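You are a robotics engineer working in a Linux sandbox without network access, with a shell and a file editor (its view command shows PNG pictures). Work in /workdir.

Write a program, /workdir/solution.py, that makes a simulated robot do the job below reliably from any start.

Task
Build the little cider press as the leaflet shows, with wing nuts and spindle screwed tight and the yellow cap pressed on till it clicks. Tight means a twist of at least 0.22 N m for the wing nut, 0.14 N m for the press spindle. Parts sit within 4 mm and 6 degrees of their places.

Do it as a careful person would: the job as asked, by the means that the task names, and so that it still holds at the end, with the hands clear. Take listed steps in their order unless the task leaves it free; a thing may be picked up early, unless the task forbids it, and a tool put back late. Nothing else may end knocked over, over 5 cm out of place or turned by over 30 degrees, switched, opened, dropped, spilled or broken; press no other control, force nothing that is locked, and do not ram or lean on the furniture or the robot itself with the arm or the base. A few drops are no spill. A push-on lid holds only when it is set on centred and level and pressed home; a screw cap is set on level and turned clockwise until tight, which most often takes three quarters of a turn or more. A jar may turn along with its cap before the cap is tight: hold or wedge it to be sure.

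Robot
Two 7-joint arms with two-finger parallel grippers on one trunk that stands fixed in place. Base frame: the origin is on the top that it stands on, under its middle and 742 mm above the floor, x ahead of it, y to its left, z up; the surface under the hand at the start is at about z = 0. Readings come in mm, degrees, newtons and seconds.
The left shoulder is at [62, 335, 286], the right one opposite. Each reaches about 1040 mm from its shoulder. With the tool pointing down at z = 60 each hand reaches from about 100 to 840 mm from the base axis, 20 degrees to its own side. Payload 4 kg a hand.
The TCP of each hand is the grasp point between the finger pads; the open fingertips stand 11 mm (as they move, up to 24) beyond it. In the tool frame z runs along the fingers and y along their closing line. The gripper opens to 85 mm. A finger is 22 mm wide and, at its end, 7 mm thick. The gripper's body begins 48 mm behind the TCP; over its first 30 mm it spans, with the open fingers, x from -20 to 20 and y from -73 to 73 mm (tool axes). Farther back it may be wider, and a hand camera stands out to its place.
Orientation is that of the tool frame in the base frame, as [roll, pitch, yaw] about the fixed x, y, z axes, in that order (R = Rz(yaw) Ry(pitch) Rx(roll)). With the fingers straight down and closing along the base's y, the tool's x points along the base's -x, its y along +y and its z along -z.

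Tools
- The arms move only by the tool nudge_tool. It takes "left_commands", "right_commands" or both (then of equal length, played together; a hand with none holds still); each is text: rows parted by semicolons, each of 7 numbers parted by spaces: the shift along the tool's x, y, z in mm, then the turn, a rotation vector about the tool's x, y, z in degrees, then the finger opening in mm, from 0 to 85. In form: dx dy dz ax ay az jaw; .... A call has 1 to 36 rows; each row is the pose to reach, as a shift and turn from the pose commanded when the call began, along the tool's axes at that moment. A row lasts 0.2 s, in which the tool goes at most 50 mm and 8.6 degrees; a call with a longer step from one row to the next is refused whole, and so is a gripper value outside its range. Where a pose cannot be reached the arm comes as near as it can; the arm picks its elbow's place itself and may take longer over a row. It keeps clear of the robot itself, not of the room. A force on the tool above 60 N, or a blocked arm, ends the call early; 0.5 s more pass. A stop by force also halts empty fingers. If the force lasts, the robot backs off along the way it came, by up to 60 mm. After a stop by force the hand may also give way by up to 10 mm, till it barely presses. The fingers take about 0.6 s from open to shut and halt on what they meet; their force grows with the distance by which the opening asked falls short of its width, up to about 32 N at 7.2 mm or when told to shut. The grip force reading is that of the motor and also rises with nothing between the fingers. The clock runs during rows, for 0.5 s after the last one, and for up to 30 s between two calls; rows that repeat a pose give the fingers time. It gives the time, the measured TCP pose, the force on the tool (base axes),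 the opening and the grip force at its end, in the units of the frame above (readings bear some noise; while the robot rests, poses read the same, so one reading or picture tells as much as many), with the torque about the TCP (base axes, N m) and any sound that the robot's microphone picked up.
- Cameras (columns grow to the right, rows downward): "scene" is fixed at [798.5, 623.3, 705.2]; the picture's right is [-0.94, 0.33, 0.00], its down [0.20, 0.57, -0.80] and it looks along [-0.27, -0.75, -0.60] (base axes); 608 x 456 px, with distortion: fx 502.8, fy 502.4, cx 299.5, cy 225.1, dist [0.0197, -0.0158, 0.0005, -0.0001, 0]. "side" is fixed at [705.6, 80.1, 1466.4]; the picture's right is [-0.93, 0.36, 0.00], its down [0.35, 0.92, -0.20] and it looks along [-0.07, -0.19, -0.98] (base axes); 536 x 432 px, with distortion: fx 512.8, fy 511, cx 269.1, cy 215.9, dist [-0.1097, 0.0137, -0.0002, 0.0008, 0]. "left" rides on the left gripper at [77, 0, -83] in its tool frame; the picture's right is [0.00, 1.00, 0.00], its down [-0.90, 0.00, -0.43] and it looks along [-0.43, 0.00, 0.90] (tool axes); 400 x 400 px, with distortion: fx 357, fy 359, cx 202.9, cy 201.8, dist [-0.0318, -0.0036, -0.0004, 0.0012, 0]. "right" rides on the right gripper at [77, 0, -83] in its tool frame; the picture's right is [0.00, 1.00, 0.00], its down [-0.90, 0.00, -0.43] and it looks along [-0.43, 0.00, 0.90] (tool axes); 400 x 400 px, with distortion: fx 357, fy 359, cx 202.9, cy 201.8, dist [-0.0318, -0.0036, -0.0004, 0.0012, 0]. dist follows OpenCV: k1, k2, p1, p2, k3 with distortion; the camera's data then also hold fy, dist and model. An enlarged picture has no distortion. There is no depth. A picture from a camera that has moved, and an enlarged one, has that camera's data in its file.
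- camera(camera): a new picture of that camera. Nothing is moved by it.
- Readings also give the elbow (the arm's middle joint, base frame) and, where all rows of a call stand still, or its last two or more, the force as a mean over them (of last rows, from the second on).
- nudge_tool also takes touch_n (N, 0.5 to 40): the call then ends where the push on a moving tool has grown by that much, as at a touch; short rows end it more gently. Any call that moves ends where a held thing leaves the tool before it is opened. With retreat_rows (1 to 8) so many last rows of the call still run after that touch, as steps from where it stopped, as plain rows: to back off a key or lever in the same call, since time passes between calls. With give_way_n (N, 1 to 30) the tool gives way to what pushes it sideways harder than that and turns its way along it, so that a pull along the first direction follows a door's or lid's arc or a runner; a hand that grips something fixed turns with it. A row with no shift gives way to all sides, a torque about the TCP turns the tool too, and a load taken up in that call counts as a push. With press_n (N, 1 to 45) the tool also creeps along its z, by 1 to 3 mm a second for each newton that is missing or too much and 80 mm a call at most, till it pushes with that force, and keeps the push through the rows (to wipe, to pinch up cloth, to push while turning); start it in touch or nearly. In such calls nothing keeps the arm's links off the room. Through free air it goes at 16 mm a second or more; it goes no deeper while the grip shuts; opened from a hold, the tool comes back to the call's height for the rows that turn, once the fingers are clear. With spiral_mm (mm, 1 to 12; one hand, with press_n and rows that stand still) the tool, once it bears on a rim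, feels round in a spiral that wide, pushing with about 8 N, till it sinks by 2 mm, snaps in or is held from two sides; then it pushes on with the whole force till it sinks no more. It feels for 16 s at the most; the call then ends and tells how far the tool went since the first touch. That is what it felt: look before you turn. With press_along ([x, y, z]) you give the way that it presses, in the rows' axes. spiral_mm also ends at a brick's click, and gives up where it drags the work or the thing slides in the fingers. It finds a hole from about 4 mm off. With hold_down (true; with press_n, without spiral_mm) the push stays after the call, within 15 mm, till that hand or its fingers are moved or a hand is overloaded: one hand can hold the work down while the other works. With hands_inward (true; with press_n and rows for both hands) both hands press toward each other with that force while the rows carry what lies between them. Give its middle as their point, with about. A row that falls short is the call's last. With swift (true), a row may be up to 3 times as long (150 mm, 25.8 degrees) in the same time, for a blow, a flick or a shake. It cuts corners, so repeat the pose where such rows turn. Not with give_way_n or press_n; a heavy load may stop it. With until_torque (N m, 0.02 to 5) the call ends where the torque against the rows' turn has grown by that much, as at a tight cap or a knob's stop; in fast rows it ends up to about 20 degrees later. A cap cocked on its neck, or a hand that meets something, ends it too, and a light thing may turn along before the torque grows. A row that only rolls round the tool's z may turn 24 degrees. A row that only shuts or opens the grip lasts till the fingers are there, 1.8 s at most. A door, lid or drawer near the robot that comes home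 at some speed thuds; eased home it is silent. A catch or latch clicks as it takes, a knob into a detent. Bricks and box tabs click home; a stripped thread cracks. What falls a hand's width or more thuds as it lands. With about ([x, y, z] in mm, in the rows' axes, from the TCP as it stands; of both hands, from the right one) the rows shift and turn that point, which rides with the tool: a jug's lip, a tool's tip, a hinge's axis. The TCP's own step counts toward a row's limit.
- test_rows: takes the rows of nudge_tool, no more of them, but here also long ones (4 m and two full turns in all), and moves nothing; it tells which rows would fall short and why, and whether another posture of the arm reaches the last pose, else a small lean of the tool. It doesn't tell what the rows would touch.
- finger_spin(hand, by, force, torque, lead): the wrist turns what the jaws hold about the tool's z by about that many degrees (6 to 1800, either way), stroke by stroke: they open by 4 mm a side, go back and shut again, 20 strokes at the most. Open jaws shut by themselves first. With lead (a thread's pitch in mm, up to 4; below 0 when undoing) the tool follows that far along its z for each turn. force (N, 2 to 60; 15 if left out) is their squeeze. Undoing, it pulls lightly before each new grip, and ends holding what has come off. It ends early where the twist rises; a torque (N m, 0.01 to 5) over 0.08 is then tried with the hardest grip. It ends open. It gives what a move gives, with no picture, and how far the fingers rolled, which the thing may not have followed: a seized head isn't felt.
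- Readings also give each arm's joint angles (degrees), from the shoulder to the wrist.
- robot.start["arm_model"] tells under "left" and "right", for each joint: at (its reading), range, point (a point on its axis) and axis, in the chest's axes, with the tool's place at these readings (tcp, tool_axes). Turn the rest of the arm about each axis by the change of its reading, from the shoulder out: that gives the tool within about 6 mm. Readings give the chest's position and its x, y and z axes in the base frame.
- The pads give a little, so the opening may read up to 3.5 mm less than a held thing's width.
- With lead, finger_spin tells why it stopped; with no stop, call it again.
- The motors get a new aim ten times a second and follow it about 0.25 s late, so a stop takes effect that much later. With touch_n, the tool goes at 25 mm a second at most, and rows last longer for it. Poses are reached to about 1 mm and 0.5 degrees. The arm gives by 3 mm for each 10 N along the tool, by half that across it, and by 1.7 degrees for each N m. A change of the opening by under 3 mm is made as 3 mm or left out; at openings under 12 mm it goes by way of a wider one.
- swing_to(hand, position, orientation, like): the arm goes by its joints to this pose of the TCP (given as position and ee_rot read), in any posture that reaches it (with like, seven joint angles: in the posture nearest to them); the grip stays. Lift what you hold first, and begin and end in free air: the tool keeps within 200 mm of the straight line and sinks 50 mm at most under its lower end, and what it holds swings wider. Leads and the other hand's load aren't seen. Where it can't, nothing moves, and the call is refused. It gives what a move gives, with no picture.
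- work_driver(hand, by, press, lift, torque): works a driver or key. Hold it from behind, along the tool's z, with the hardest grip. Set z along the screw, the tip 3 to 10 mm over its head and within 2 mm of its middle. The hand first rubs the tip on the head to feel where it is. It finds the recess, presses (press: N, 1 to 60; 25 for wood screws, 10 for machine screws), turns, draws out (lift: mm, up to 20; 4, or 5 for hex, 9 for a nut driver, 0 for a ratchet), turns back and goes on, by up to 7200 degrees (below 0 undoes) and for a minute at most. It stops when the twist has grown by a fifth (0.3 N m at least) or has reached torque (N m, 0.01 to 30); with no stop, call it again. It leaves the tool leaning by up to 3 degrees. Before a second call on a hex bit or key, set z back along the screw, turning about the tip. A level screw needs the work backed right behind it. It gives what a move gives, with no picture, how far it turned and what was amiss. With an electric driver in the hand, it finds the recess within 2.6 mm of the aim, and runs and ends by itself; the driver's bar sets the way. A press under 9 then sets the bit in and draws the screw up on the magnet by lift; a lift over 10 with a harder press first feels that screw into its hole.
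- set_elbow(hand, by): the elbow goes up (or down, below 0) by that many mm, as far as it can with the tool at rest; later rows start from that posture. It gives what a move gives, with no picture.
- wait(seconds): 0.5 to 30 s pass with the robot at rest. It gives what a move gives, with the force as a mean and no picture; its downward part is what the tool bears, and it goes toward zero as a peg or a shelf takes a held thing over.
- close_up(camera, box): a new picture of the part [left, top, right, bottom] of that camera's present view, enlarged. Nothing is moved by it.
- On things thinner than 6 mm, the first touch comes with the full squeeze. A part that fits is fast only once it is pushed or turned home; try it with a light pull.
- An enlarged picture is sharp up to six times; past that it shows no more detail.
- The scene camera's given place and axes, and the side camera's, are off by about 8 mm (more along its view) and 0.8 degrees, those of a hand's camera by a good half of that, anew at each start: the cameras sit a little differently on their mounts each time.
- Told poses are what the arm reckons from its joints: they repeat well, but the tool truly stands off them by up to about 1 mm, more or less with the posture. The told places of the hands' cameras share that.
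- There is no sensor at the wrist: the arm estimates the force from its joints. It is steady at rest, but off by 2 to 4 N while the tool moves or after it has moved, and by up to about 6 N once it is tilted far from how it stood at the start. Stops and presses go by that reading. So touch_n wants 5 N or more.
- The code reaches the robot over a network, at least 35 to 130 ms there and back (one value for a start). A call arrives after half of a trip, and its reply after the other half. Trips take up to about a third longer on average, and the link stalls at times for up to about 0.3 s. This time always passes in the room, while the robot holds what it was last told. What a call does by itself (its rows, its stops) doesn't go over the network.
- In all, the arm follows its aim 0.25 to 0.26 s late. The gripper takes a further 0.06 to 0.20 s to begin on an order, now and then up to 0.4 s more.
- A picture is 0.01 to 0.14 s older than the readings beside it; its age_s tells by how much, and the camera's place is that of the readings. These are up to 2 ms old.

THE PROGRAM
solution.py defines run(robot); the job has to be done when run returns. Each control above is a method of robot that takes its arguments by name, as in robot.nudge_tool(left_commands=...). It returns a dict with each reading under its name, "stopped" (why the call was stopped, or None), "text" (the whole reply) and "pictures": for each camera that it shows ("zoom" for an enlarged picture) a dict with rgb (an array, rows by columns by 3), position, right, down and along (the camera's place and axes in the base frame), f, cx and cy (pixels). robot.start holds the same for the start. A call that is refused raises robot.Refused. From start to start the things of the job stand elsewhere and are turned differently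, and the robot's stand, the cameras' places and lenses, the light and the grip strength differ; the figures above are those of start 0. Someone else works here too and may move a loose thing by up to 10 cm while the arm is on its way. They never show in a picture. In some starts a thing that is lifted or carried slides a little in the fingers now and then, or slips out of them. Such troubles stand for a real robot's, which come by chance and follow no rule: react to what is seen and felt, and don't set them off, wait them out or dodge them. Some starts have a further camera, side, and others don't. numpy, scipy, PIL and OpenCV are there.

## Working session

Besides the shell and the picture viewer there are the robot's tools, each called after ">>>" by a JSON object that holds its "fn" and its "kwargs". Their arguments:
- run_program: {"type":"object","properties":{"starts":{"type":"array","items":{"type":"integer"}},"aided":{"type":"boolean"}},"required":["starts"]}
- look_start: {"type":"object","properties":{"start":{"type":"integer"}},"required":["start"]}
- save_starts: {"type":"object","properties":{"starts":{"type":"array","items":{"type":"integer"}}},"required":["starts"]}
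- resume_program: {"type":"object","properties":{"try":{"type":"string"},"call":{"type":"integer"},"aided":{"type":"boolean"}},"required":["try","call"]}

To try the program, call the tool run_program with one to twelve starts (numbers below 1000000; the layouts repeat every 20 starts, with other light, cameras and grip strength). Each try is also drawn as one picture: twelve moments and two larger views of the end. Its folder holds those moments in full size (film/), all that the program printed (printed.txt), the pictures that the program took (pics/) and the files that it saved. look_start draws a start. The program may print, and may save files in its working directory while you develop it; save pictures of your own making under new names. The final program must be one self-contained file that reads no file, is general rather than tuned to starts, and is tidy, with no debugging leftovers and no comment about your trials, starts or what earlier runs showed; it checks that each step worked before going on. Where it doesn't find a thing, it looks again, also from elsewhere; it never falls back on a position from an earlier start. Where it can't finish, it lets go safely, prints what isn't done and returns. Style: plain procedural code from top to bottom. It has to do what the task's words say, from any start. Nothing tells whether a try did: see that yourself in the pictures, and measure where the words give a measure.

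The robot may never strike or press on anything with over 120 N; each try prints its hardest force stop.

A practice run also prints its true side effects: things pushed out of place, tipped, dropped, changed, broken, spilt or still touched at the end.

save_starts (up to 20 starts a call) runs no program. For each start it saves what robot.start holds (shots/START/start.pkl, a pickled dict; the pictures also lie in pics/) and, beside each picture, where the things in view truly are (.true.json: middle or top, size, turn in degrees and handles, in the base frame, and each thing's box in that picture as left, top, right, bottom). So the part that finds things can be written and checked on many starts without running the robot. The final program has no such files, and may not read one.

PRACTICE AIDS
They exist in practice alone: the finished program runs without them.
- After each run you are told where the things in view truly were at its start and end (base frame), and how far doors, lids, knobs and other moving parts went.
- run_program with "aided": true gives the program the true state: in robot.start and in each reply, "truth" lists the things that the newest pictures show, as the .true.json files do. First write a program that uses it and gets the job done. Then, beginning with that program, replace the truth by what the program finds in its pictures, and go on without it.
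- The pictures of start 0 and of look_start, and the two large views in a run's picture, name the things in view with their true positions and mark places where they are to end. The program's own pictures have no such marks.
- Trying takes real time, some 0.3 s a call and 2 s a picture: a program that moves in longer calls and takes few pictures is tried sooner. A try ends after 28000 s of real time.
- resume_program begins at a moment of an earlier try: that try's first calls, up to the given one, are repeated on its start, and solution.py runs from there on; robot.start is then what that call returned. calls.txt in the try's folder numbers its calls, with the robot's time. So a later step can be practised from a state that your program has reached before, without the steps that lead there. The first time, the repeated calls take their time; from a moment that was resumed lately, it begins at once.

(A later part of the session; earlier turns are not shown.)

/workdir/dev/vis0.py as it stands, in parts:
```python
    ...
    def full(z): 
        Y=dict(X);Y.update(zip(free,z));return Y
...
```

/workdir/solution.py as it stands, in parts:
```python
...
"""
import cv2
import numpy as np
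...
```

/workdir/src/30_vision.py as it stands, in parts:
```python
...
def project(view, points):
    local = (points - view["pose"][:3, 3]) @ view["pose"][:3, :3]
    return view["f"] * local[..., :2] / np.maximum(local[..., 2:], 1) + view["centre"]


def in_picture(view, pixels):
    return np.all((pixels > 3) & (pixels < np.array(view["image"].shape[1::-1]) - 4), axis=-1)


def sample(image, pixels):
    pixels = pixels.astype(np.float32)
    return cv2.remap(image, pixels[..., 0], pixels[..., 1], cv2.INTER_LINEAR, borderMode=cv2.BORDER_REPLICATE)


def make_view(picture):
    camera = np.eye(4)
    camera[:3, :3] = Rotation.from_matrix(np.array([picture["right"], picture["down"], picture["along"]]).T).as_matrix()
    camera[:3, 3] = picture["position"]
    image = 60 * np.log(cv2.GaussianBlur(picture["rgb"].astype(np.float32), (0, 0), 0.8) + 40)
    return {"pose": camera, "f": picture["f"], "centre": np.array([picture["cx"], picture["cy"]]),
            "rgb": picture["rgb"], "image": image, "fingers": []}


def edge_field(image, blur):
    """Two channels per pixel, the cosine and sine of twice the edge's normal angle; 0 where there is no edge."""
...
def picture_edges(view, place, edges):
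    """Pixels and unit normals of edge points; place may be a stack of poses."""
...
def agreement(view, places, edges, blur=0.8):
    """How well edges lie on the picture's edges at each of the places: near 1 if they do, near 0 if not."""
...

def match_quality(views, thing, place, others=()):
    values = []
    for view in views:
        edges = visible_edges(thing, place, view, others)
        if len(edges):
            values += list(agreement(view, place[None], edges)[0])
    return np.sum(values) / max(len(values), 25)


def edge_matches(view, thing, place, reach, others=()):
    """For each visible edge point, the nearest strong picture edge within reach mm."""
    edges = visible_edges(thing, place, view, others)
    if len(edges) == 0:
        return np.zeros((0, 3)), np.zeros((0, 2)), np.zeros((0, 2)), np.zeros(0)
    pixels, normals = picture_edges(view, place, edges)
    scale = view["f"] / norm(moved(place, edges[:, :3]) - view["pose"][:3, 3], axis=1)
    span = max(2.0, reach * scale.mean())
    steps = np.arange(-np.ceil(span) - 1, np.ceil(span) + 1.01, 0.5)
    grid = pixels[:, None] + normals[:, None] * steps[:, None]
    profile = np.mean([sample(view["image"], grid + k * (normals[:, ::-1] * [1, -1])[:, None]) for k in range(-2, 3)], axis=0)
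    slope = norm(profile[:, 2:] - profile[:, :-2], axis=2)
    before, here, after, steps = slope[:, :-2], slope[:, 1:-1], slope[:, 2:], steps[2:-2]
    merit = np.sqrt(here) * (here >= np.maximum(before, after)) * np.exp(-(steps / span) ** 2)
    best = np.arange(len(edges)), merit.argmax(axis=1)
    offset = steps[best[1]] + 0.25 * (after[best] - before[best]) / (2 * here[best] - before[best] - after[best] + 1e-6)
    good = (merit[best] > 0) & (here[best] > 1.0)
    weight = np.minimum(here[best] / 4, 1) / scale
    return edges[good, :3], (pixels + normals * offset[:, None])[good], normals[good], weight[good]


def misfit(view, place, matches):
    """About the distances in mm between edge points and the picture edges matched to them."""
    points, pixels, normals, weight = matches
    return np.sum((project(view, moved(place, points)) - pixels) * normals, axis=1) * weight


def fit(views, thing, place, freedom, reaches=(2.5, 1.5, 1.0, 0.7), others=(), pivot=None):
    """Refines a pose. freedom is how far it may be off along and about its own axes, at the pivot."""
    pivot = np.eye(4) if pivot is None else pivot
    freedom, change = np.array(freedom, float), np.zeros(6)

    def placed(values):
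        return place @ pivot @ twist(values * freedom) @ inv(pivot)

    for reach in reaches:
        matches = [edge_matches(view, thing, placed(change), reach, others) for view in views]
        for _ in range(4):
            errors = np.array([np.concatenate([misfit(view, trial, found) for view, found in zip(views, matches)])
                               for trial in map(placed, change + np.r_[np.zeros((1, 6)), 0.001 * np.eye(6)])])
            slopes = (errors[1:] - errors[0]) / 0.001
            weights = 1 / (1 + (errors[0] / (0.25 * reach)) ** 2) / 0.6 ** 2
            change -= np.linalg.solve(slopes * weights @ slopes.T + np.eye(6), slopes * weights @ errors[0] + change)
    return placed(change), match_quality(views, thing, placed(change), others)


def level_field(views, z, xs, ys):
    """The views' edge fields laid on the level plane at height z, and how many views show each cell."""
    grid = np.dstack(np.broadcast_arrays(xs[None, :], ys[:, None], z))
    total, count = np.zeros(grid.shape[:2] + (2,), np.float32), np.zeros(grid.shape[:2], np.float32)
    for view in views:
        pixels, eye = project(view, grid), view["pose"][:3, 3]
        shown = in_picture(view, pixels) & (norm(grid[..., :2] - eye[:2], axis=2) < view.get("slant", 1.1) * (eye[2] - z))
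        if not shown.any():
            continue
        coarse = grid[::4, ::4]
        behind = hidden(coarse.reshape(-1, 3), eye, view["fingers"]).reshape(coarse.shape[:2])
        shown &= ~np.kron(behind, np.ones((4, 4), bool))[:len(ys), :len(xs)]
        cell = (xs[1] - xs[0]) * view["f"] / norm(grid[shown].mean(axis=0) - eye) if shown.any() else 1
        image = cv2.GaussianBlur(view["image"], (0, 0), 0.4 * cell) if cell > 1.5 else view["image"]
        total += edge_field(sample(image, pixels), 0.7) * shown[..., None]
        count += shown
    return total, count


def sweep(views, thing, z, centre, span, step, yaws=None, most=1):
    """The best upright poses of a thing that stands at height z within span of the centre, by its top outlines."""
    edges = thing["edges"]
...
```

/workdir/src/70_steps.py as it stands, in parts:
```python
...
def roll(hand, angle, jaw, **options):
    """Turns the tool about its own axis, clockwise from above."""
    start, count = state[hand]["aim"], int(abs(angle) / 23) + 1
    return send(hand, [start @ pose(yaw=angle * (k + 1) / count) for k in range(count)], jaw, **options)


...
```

View /workdir/dev/m.png

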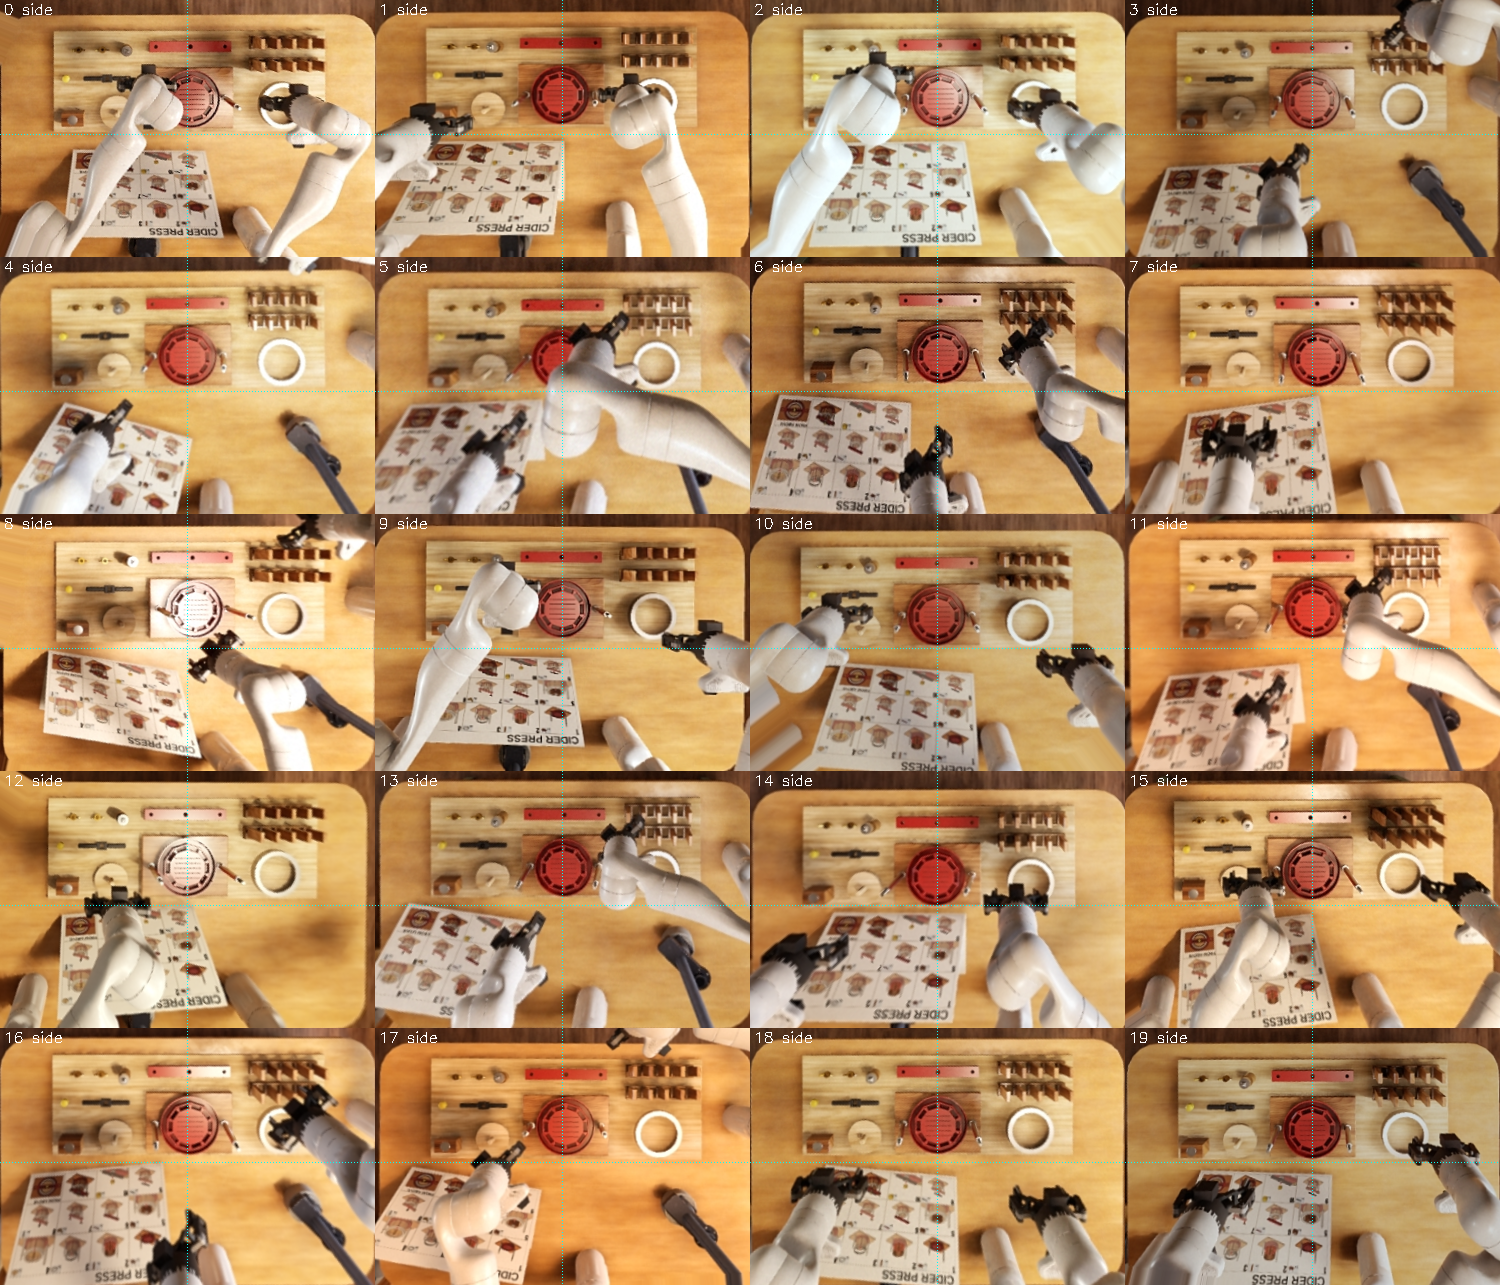

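```bash
cd /workdir; mkdir -p old && cp -r src old/src_v1
cat > src/10_head.py <<'E'
"""Builds the little cider press in the leaflet's order.

Poses are 4 x 4 matrices in the base frame, in mm. Parts are found by matching the edges of their
shapes in the hand cameras' pictures; those cameras are first calibrated on the press's own floor.
The press's frame has x through the posts and y pointing away from the robot.
"""
import cv2
import numpy as np
from scipy.optimize import least_squares
from scipy.spatial import ConvexHull
from scipy.spatial.distance import cdist
from scipy.spatial.transform import Rotation

inv = np.linalg.inv
norm = np.linalg.norm

HANDS = ("left", "right")
SHOULDER = {"left": np.array([62.0, 335.0, 286.0]), "right": np.array([62.0, -335.0, 286.0])}
PARK = {"left": (440.0, 490.0, 335.0), "right": (440.0, -490.0, 335.0)}
UPPER_ARM, FOREARM, HAND_LENGTH, REACH = 421.0, 314.0, 310.0, 722.0
BARRED = 1000

# Heights above the table, and radii about the press's axis.
BOARD, FLOOR, SHOULDERS, BEAM_TOP, POST_TOP, TALLEST_PART = 12.0, 58.0, 170.0, 190.0, 204.0, 117.0
STAVE_RADIUS, POST_RADIUS, HOOP_RADIUS = 60.0, 108.0, 65.0

# The parts in the leaflet's order: how many there are, the height of the underside when it is home, how far
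# above that the part first meets the press (mouth), and how far down it must be before it is let go (rest).
PARTS = {name: dict(zip(("count", "home", "mouth", "rest"), values)) for name, values in {
    "stave": (10, 38, 20, 16),
    "hoop": (1, 123.3, 20, 15),
    "plate": (1, FLOOR, 89, 4),
    "block": (1, 72, 44, 4),
    "beam": (1, SHOULDERS, 34, 4),
    "nut": (2, BEAM_TOP, 14, 11.5),
    "spindle": (1, 134.5, 55.5, 14),
    "handle": (1, 206, 24, 4),
    "cap": (1, 220.2, 10, 6),
}.items()}

# Where the fingers can pinch a part, the best way first: the yaw across the pinch, the width, the opening to come
# with, the fingertips' height, and the faces that the pads meet (half their length, 0 if round; bottom; top).
PINCHES = {name: [dict(zip(("yaw", "width", "opening", "hold", "length", "low", "high"), way)) for way in ways] for name, ways in {
    "stave": [(90, 30, 46, 93, 6, 0, 105), (0, 12, 28, 93, 15, 0, 105)],
    "hoop": [(0, 15, 40, 11, 8, 0, 23)],
    "plate": [(0, 16, 44, 36, 0, 12, 54)],
    "block": [(0, 40, 64, 34, 34, 0, 53), (90, 68, 84, 34, 20, 0, 53)],
    "beam": [(0, 34, 60, 3, 128, 0, 20)],
    "nut": [(0, 20, 44, 2.5, 1, 0, 11), (90, 43, 60, 9, 1.5, 10, 22)],
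    "spindle": [(0, 32, 58, 59.5, 0, 55.5, 71.5)],
    "handle": [(0, 24, 50, 2.5, 16, 0, 14)],
    "cap": [(0, 22, 48, 2, 0, 0, 13)],
}.items()}
REVERSIBLE = ("stave", "beam", "handle")

state = {}


class Trouble(Exception):
    """A step did not work."""


# ---------------------------------------------------------------- poses

def pose(x=0.0, y=0.0, z=0.0, yaw=0.0, pitch=0.0, roll=0.0):
    angles = np.radians([yaw, pitch, roll])
    (cy, cp, cr), (sy, sp, sr) = np.cos(angles), np.sin(angles)
    return np.array([[cy * cp, cy * sp * sr - sy * cr, cy * sp * cr + sy * sr, x],
                     [sy * cp, sy * sp * sr + cy * cr, sy * sp * cr - cy * sr, y],
                     [-sp, cp * sr, cp * cr, z],
                     [0, 0, 0, 1]])


def twist(six):
    """The pose given by a shift and a rotation vector in degrees."""
    matrix = np.eye(4)
    matrix[:3, :3] = cv2.Rodrigues(np.radians(six[3:]))[0]
    matrix[:3, 3] = six[:3]
    return matrix


def six_of(matrix):
    return np.r_[matrix[:3, 3], Rotation.from_matrix(matrix[:3, :3]).as_rotvec(degrees=True)]


def angle_between(a, b):
    return np.degrees(np.arccos(np.clip(a @ b / (norm(a) * norm(b) + 1e-9), -1, 1)))


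def yaw_of(matrix):
    return np.degrees(np.arctan2(-matrix[0, 1], matrix[1, 1]))


def tilt_of(matrix):
    return np.degrees(np.arccos(np.clip(matrix[2, 2], -1, 1)))


def wrapped(angle, period=360.0):
    return (angle + period / 2) % period - period / 2


def moved(matrix, points):
    return points @ matrix[:3, :3].T + matrix[:3, 3]


def raised(matrix, height):
    return pose(z=height) @ matrix


def gap(a, b):
    """The level distance between two poses."""
    return norm(a[:2, 3] - b[:2, 3])


def downward(x, y, z, yaw):
    """A tool pose with the fingers straight down and the camera on the side that yaw points to."""
    return pose(x, y, z, yaw, roll=180)


def heading(tool):
    return wrapped(yaw_of(tool) + 180)
E
cat > src/20_shapes.py <<'E'
# ---------------------------------------------------------------- shapes
# A shape has convex solids, and marks: edges drawn on faces that look up. Its origin is the middle
# of its underside. An edge point is a row of its place, its direction and its two faces' normals.
# A list of things holds pairs of shape and pose.

def line(a, b, spacing=3.0):
    a, b = np.array(a, float), np.array(b, float)
    count = max(1, round(norm(b - a) / spacing))
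    return np.array([[*a + (b - a) * (k + 0.5) / count, *(b - a) / norm(b - a), 0, 0, 1, 0, 0, 0] for k in range(count)])


def outline(corners, spacing=3.0):
    return np.vstack([line(a, b, spacing) for a, b in zip(corners, np.roll(corners, -1, axis=0))])


def circle(radius, z, x=0.0, sides=None, start=0.0):
    sides = sides or int(np.clip(2 * radius, 24, 72))
    angles = np.radians(start + 360 * np.arange(sides) / sides)
    radius = radius * (1 + 3.3 / sides ** 2) if sides > 12 else radius
    return np.c_[x + radius * np.cos(angles), radius * np.sin(angles), np.full(sides, z)]


def oblong(length, width, z, x=0.0, y=0.0):
    return np.array([[x + a * length / 2, y + b * width / 2, z] for a, b in ((1, 1), (-1, 1), (-1, -1), (1, -1))])


def solid(corners, spacing=3.0):
    corners = np.array(corners, float)
    hull = ConvexHull(corners)
    rows = []
    for face, neighbours in enumerate(hull.neighbors):
        for k, other in enumerate(neighbours):
            first, second = hull.equations[[face, other], :3]
            if other > face and first @ second < 0.99999:
                a, b = corners[np.delete(hull.simplices[face], k)]
                rows += [[*row[:6], *first, *second] for row in line(a, b, spacing)]
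    return {"planes": np.unique(hull.equations.round(5), axis=0), "edges": np.array(rows), "corners": corners}


def box(length, width, low, high, x=0.0, y=0.0, spacing=3.0):
    return solid(np.r_[oblong(length, width, low, x, y), oblong(length, width, high, x, y)], spacing)


def turned(*profile, x=0.0, spacing=3.0, sides=None):
    """A round solid from pairs of radius and height."""
    sides = sides or int(np.clip(2 * profile[0][0], 24, 72))
    return solid(np.vstack([circle(radius, z, x, sides) for radius, z in profile]), spacing)


def shape(solids, marks=(), period=0):
    """period is the turn after which it looks the same, 0 for a round thing."""
    edges = np.vstack([*marks] + [part["edges"] for part in solids])
    points = np.vstack([edges[:, :3]] + [part["corners"] for part in solids])
    middle = (points.min(axis=0) + points.max(axis=0)) / 2
    points = points[np.unique(np.floor(points / 2.5), axis=0, return_index=True)[1]]
    return {"solids": solids, "edges": edges, "points": points, "period": period,
            "height": 2 * middle[2], "middle": middle, "radius": norm(points - middle, axis=1).max()}


def wing(side):
    return solid([[side * x, y, z] for x, z in ((9, 1), (20, 8), (22, 22), (16, 22), (9, 11)) for y in (-1.7, 1.7)], 2)


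def decagon(apothem):
    return outline(circle(apothem / np.cos(np.pi / 10), FLOOR - 0.3, sides=10, start=18), 8)


STRIPES = [outline(oblong(80, 2.45, FLOOR, y=15 * k), 8) for k in range(-2, 3)]
SHAPES = {
    "stripes": shape([], STRIPES, 180),
    "sockets": shape([], STRIPES + [decagon(53.5), decagon(70), outline(circle(88.5, 51), 8)], 180),
    "base": shape([box(268, 196, BOARD, 27, spacing=8), turned((88, 27), (88, 51), spacing=12, sides=24),
                   turned((72, 51), (72, FLOOR), spacing=12, sides=20)]
                  + [turned(*profile, x=x, spacing=6, sides=12) for x in (-POST_RADIUS, POST_RADIUS)
                     for profile in (((8, 27), (8, SHOULDERS)), ((5, SHOULDERS), (5, POST_TOP)))]),
    "table": shape([box(3000, 3000, -50, 0, spacing=3000), box(860, 320, -50, BOARD, y=50, spacing=3000)]),
    "leaflet's space": shape([solid(np.r_[oblong(640, 300, 0, y=-280), oblong(640, 215, 285, y=-322)], 40)],
                             [line((-320, -130 - 0.3 * z, z), (320, -130 - 0.3 * z, z), 30) for z in range(45, 286, 60)]
                             + [line((-320, y, 285), (320, y, 285), 40) for y in range(-415, -215, 40)]),
    "stave": shape([solid(np.vstack([oblong(30, width, z) for width, z in ((8, 0), (12, 2), (12, 103), (8, 105))]), 4)],
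                   period=180),
    "stave's stand": shape([box(44, 36, 0, 15, spacing=8)]),
    "hoop": shape([turned((75, 0), (71.5, 23), spacing=6)], [outline(circle(57.8, 23), 6)]),
    "hoop's wall": shape([solid(moved(pose(yaw=yaw), np.r_[oblong(14, 34, 0, 65), oblong(14, 34, 23, 65)]), 9)
                          for yaw in range(0, 360, 30)]),
    "plate": shape([turned((52, 0), (52, 12), spacing=5), turned((8, 12), (8, 54), (5, 58))]),
    "block": shape([box(68, 40, 0, 53.5, spacing=5), turned((15, 53.5), (15, 55.5))], period=180),
    "beam": shape([box(256, 34, 0, 20, spacing=6)],
                  [outline(circle(r, 20, x)) for r, x in ((5.35, -POST_RADIUS), (6.75, 0), (5.35, POST_RADIUS))], 180),
    "nut": shape([turned((10, 0), (10, 11)), wing(1), wing(-1)], [outline(circle(5.3, 11))], 180),
    "spindle": shape([turned((6, 0), (6, 55.5)), turned((15.9, 55.5), (15.9, 71.5)), box(11.8, 11.8, 71.5, 85.7, spacing=2),
                      turned((4, 85.7), (4, 94.2), (2.8, 95.4))], period=90),
    "spindle's stand": shape([turned((18, 0), (18, 40), spacing=8)]),
    "handle": shape([box(32, 24, 0, 14, spacing=2.5), box(59, 13, 1, 12, 45.5, spacing=6), box(59, 13, 1, 12, -45.5, spacing=6)],
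                    [outline(oblong(13.4, 13.4, 14), 2.5)], 180),
    "cap": shape([turned((11, 0), (11, 13), (6.3, 16.3), (3, 17))]),
}


def body_of(name):
    """The shape that a part has as an obstacle."""
    return SHAPES.get(name + "'s wall", SHAPES[name])


def middle_of(name, place):
    return moved(place, SHAPES[name]["middle"])


def lowest(name, place):
    return moved(place, SHAPES[name]["points"])[:, 2].min()


def fingertips(width):
    """How far the fingertips stand beyond the TCP at this opening."""
    return -32.6 + np.sqrt(57.0 ** 2 - (width / 2 - 5.6) ** 2)


def finger_shape(width):
    """What the fingers and their links may hide from the camera, in the tool frame."""
    tip, solids = fingertips(width), []
    for side in (-1, 1):
        solids.append(box(24, 10, tip - 40, tip + 1, y=side * (width / 2 + 4.2), spacing=99))
        solids.append(solid(np.r_[oblong(28, 16, tip - 20, y=side * (width / 2 + 8)),
                                  oblong(44, 80, tip - 50, y=side * (width / 2 + 38)),
                                  oblong(44, 80, tip - 90, y=side * (width / 2 + 38))], 99))
    return shape(solids)


@functools.cache
def hand_shape(width, opening):
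    """The room that the hand, its camera and the wrist take while the fingers go from a width to an opening."""
    tip, travel_each = fingertips(width), (opening - width) / 2 - 2
    middle = width / 2 + 2 + travel_each / 2
    solids = [box(168, 90, -200, -75, 16, spacing=15), turned((52, -370), (52, -200), spacing=25, sides=12)]
    for side in (-1, 1):
        solids.append(box(22, 7.5 + travel_each, tip - 20, tip, y=side * (middle + 3.75), spacing=4))
        solids.append(solid(np.r_[oblong(22, 14 + travel_each, tip - 20, y=side * (middle + 7)),
                                  oblong(40, 40, -48, y=side * max(30, opening / 2 + 12)),
                                  oblong(40, 73, -78, y=side * 36.5)], 9))
    return shape(solids)


def distance_from(thing, points):
    """About the least distance of points in its own frame from a thing; below 0 if one lies inside."""
    points = points[norm(points - thing["middle"], axis=1) < thing["radius"] + 15]
    return min((points @ part["planes"][:, :3].T + part["planes"][:, 3]).max(axis=1).min(initial=15) for part in thing["solids"])


def clearance(thing, place, things):
    """About the least distance between a thing and others, up to 15 mm."""
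    least = 15.0
    for other, at in things:
        relative = inv(at) @ place
        if norm(moved(relative, thing["middle"]) - other["middle"]) < thing["radius"] + other["radius"] + 15:
            least = min(least, distance_from(other, moved(relative, thing["points"])),
                        distance_from(thing, moved(inv(relative), other["points"])))
    return least


def hidden(points, eye, things):
    """Which points the things hide from the eye."""
    result = np.zeros(len(points), bool)
    rays = (points - eye) / norm(points - eye, axis=1, keepdims=True)
    for thing, place in things:
        centre = moved(place, thing["middle"]) - eye
        near = ~result & (centre @ centre - (rays @ centre) ** 2 < thing["radius"] ** 2)
        local, source = moved(inv(place), points[near]), moved(inv(place), eye)
        for part in thing["solids"] if near.any() else ():
            normals, offsets = part["planes"][:, :3], part["planes"][:, 3] + 0.3
            start, end = local @ normals.T + offsets, normals @ source + offsets
            cross = start / (start - end + 1e-9)
            enter = np.where(start > 0, np.where(end > 0, 2, cross), 0).max(axis=1)
            leave = np.where((end > 0) & (start <= 0), cross, 1).min(axis=1)
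            result[near] |= enter < leave
    return result


def is_sharp(edges):
    return np.sum(edges[:, 6:9] * edges[:, 9:], axis=1) < 0.9


def visible_edges(thing, place, view, others=()):
    """The edge points of a thing, in its own frame, that show in the view."""
    edges = thing["edges"]
    to_eye = moved(inv(place), view["pose"][:3, 3]) - edges[:, :3]
    first, second = (np.sum(edges[:, k:k + 3] * to_eye, axis=1) > 0 for k in (6, 9))
    edges = edges[(first != second) | (first & is_sharp(edges))]
    points = moved(place, edges[:, :3])
    shown = in_picture(view, project(view, points))
    edges, points = edges[shown], points[shown]
    return edges[~hidden(points, view["pose"][:3, 3], [(thing, place), *view["fingers"], *others])]


def top_edges(thing, place):
    """Two sets of the edge points that show from above, running across each other, with their directions' angles."""
    edges, up = thing["edges"], place[2, :3]
    first, second = edges[:, 6:9] @ up, edges[:, 9:] @ up
    shown = np.where(is_sharp(edges), np.maximum(first, second) > 0.5, (first > 0) != (second > 0))
    edges = edges[shown & (np.abs(edges[:, 3:6] @ up) < 0.8)]
    edges = edges[~hidden(edges[:, :3] + 0.5 * up, 1e5 * up, [(thing, np.eye(4))])]
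    along = edges[:, 3:6] @ place[:2, :3].T
    angles = np.arctan2(along[:, 1], along[:, 0])
    lengthwise = np.cos(2 * angles - np.angle(np.exp(2j * angles).sum())) > 0
    rows = np.c_[moved(place, edges[:, :3]), np.degrees(angles)]
    return [group[np.linspace(0, len(group) - 1, min(len(group), 32)).astype(int)] for group in (rows[lengthwise], rows[~lengthwise])]
E
sed -i 's/^import cv2$/import functools\n\nimport cv2/' src/10_head.py
python3 - <<'E'
s=open('src/30_vision.py').read()
a=s.index('def match_quality');b=s.index('def edge_matches')
s=s[:a]+'''def match_quality(views, thing, place, others=()):
    """How well the views show a thing at a place, weighted to the direction in which they show it worst."""
    merit, weight = 0.0, 1e-6
    for view in views:
        edges = visible_edges(thing, place, view, others)
        values, normals = agreement(view, place[None], edges)[0], picture_edges(view, place, edges)[1]
        if len(edges):
            shares = (normals @ circle(1, 0, sides=12)[:6, :2].T) ** 2
            merit += 0.4 * values.sum() + 0.6 * len(edges) * np.min(values @ shares / (shares.sum(axis=0) + 1))
        weight += max(len(edges), 0.4 * len(visible_edges(thing, place, view)) if others else 0)
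    return merit / max(weight, 25)


'''+s[b:]
a=s.index('def fit(')
s=s[:a]+'''def fit(views, thing, place, freedom, reaches=(2.5, 1.5, 1.0, 0.7), others=(), pivot=None):
    """Refines a pose. freedom is how far it may be off along and about the axes of the pivot, a pose that by default
    is level and at the thing's middle. A solid thing may also look a little larger or smaller than its shape."""
    pivot = pose(*moved(place, thing["middle"])) if pivot is None else pivot
    rest, change = inv(pivot) @ place, np.zeros(7)

    def placed(values, swell=0.012 * bool(thing["solids"])):
        size = np.diag([1 + swell * values[6]] * 3 + [1])
        size[:3, 3] = -swell * values[6] * thing["middle"]
        return pivot @ twist(values[:6] * freedom) @ rest @ size

    for reach in reaches:
        matches = [edge_matches(view, thing, placed(change), reach, others) for view in views]
        for _ in range(4):
            errors = np.array([np.concatenate([misfit(view, trial, found) for view, found in zip(views, matches)])
                               for trial in map(placed, change + np.r_[np.zeros((1, 7)), 0.001 * np.eye(7)])])
            slopes = (errors[1:] - errors[0]) / 0.001
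            weights = 1 / (1 + (errors[0] / (0.25 * reach)) ** 2) / 0.6 ** 2
            change -= np.linalg.solve(slopes * weights @ slopes.T + np.eye(7), slopes * weights @ errors[0] + change)
    return placed(change, 0), match_quality(views, thing, placed(change), others)


def best_fit(views, thing, starts, freedom, **options):
    return max((fit(views, thing, start, freedom, **options) for start in starts), key=lambda found: found[1])


def level_field(views, grid):
    """How clearly the views show an edge at each point of a level grid, for 12 directions; up to about 200."""
    total, count = np.zeros(grid.shape[:2] + (2,), np.float32), np.full(grid.shape[:2], 0.4, np.float32)
    for view in views:
        pixels, eye = project(view, grid), view["pose"][:3, 3]
        shown = in_picture(view, pixels) & (norm(grid[..., :2] - eye[:2], axis=2) < view["slant"] * (eye[2] - grid[..., 2]))
        if shown.any():
            cell = norm(grid[0, 1] - grid[0, 0]) * view["f"] / norm(grid[shown].mean(axis=0) - eye)
            behind = hidden(grid[::4, ::4].reshape(-1, 3), eye, view["fingers"]).reshape(grid[::4, ::4].shape[:2])
            shown &= ~np.kron(behind, np.ones((4, 4), bool))[:grid.shape[0], :grid.shape[1]]
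            image = cv2.GaussianBlur(view["image"], (0, 0), 0.4 * cell) if cell > 1.5 else view["image"]
            total += edge_field(sample(image, pixels), 0.7) * shown[..., None]
            count += shown
    return np.moveaxis(total @ circle(-200, 0, sides=12)[:, :2].T.astype(np.float32), 2, 0) / count


def sweep(views, thing, turns, area, spans, step, rise=0.0, most=1):
    """The poses at which a thing's outlines from above show best. turns lists pairs of a pose about the area's
    origin and yaws to add to it; each is tried within the spans along the area's x and y, and up to rise higher."""
    layer = step * (2 if rise else 1)
    outlines = [top_edges(thing, base) for base, _ in turns]
    points = np.vstack([group for groups in outlines for group in groups])
    margin, low = int(norm(points[:, :2], axis=1).max() / step) + 2, points[:, 2].min()
    levels, rows, columns = int(rise / layer) + 1, 2 * int(spans[1] / step) + 1, 2 * int(spans[0] / step) + 1
    xs, ys = (step * (np.arange(cells + 2 * margin) - cells // 2 - margin) for cells in (columns, rows))
    needed = np.unique(np.unique(np.round((points[:, 2] - low) / layer)).astype(int)[:, None] + np.arange(levels))
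    volume = np.zeros((needed[-1] + 1, 12, len(ys), len(xs)), np.int16)
    for k in needed:
        volume[k] = level_field(views, moved(area, np.dstack(np.broadcast_arrays(xs[None], ys[:, None], low + k * layer))))
    best, choice, tried = np.full((levels, rows, columns), -999, np.float32), np.zeros((levels, rows, columns), int), []
    for (base, yaws), groups in zip(turns, outlines):
        for yaw in yaws if all(map(len, groups)) else ():
            means = []
            for group in groups:
                cells = np.c_[moved(pose(yaw=yaw), group[:, :3])[:, :2] / step + margin, (group[:, 2] - low) / layer,
                              (group[:, 3] + yaw) / 15]
                total = np.zeros(best.shape, np.int16)
                for column, row, k, direction in np.round(cells).astype(int).tolist():
                    total += volume[k:k + levels, direction % 12, row:row + rows, column:column + columns]
                means.append(total / np.float32(len(group) + 2))
            score = 3 * np.minimum(*means) + means[0] + means[1]
            choice[score > best] = len(tried)
            np.maximum(best, score, out=best)
            tried.append(pose(yaw=yaw) @ base)
    found, heights, best = [], best.argmax(axis=0), best.max(axis=0)
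    for _ in range(most if tried else 0):
        row, column = np.unravel_index(best.argmax(), best.shape)
        level = heights[row, column]
        found.append(area @ pose(xs[column + margin], ys[row + margin], level * layer) @ tried[choice[level, row, column]])
        cv2.circle(best, (int(column), int(row)), int(min(max(9, 0.25 * thing["radius"]), spans[0] / 3) / step), -999, -1)
    return found


def angle_step(reach, step):
    return np.clip(np.degrees(1.5 * step / reach), 1, 15)


def upright_turns(thing, z, step):
    return [(pose(z=z), np.arange(0, thing["period"] or 1, angle_step(np.abs(thing["points"][:, :2]).max(), step)))]


def any_turns(name, z, step):
    """All the ways in which a part may be turned, with its lowest point at height z."""
    thing, turns = SHAPES[name], []
    upended = pose(pitch=90 * (name in ("beam", "handle"))) @ pose(*-thing["middle"])
    girth = np.abs(moved(upended, thing["points"])[:, :2]).max()
    spins = np.linspace(0, thing["period"], 2 * int(thing["period"] / angle_step(girth, step) / 3) or 1, endpoint=False)
    pitch = 90 / round(90 / max(2.5, angle_step(thing["radius"], step)))
    for tilt in np.arange(0, 90.1 if name in REVERSIBLE else 180.1, pitch):
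        yaws = np.linspace(0, 360, int(360 * np.sin(np.radians(tilt)) / pitch) + 1, endpoint=False)
        for spin in spins:
            base = pose(pitch=tilt) @ pose(yaw=spin) @ upended
            turns.append((raised(base, z - lowest(name, base)), yaws))
    return turns
'''
s=s.replace('''"image": image, "fingers": []}''','''"image": image, "fingers": [], "slant": 1.1}''')
open('src/30_vision.py','w').write(s)
E
```

```text
(no output)
```

```bash
cd /workdir; ls; ls src dev old old/*; wc -l src/*
```

```text
dev
old
pics
runs
shots
solution.py
src
start0
dev:
X.pkl
Xl.pkl
Xr.pkl
build.py
e1.py
e2.py
e3.py
e4.py
e5.py
ed.py
f1.py
f10.py
f2.py
f3.py
f4.py
f5.py
f6.py
f7.py
f8.py
f9.py
g.py
hook.py
ld.py
leaf.py
lib0.py
m.png
m1.png
m2.png
mem.txt
mont.py
mos.py
mounts0.pkl
mounts1.pkl
scenes0.png
scenes1.png
show.py
state0.pkl
state5.pkl
sv.py
t1.py
t2.py
t3.py
tab.py
vis0.py
x1.py
x10.py
x2.py
x3.py
x4.py
x5.py
x6.py
x7.py
x8.py
x9.py
xl.py

old:
src_v1

old/src_v1:
10_head.py
20_shapes.py
30_vision.py
40_motion.py
50_find.py
60_handle.py
70_steps.py

src:
10_head.py
20_shapes.py
30_vision.py
40_motion.py
50_find.py
60_handle.py
70_steps.py
  123 src/10_head.py
  205 src/20_shapes.py
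  194 src/30_vision.py
  184 src/40_motion.py
  146 src/50_find.py
  197 src/60_handle.py
  170 src/70_steps.py
 1219 total
```

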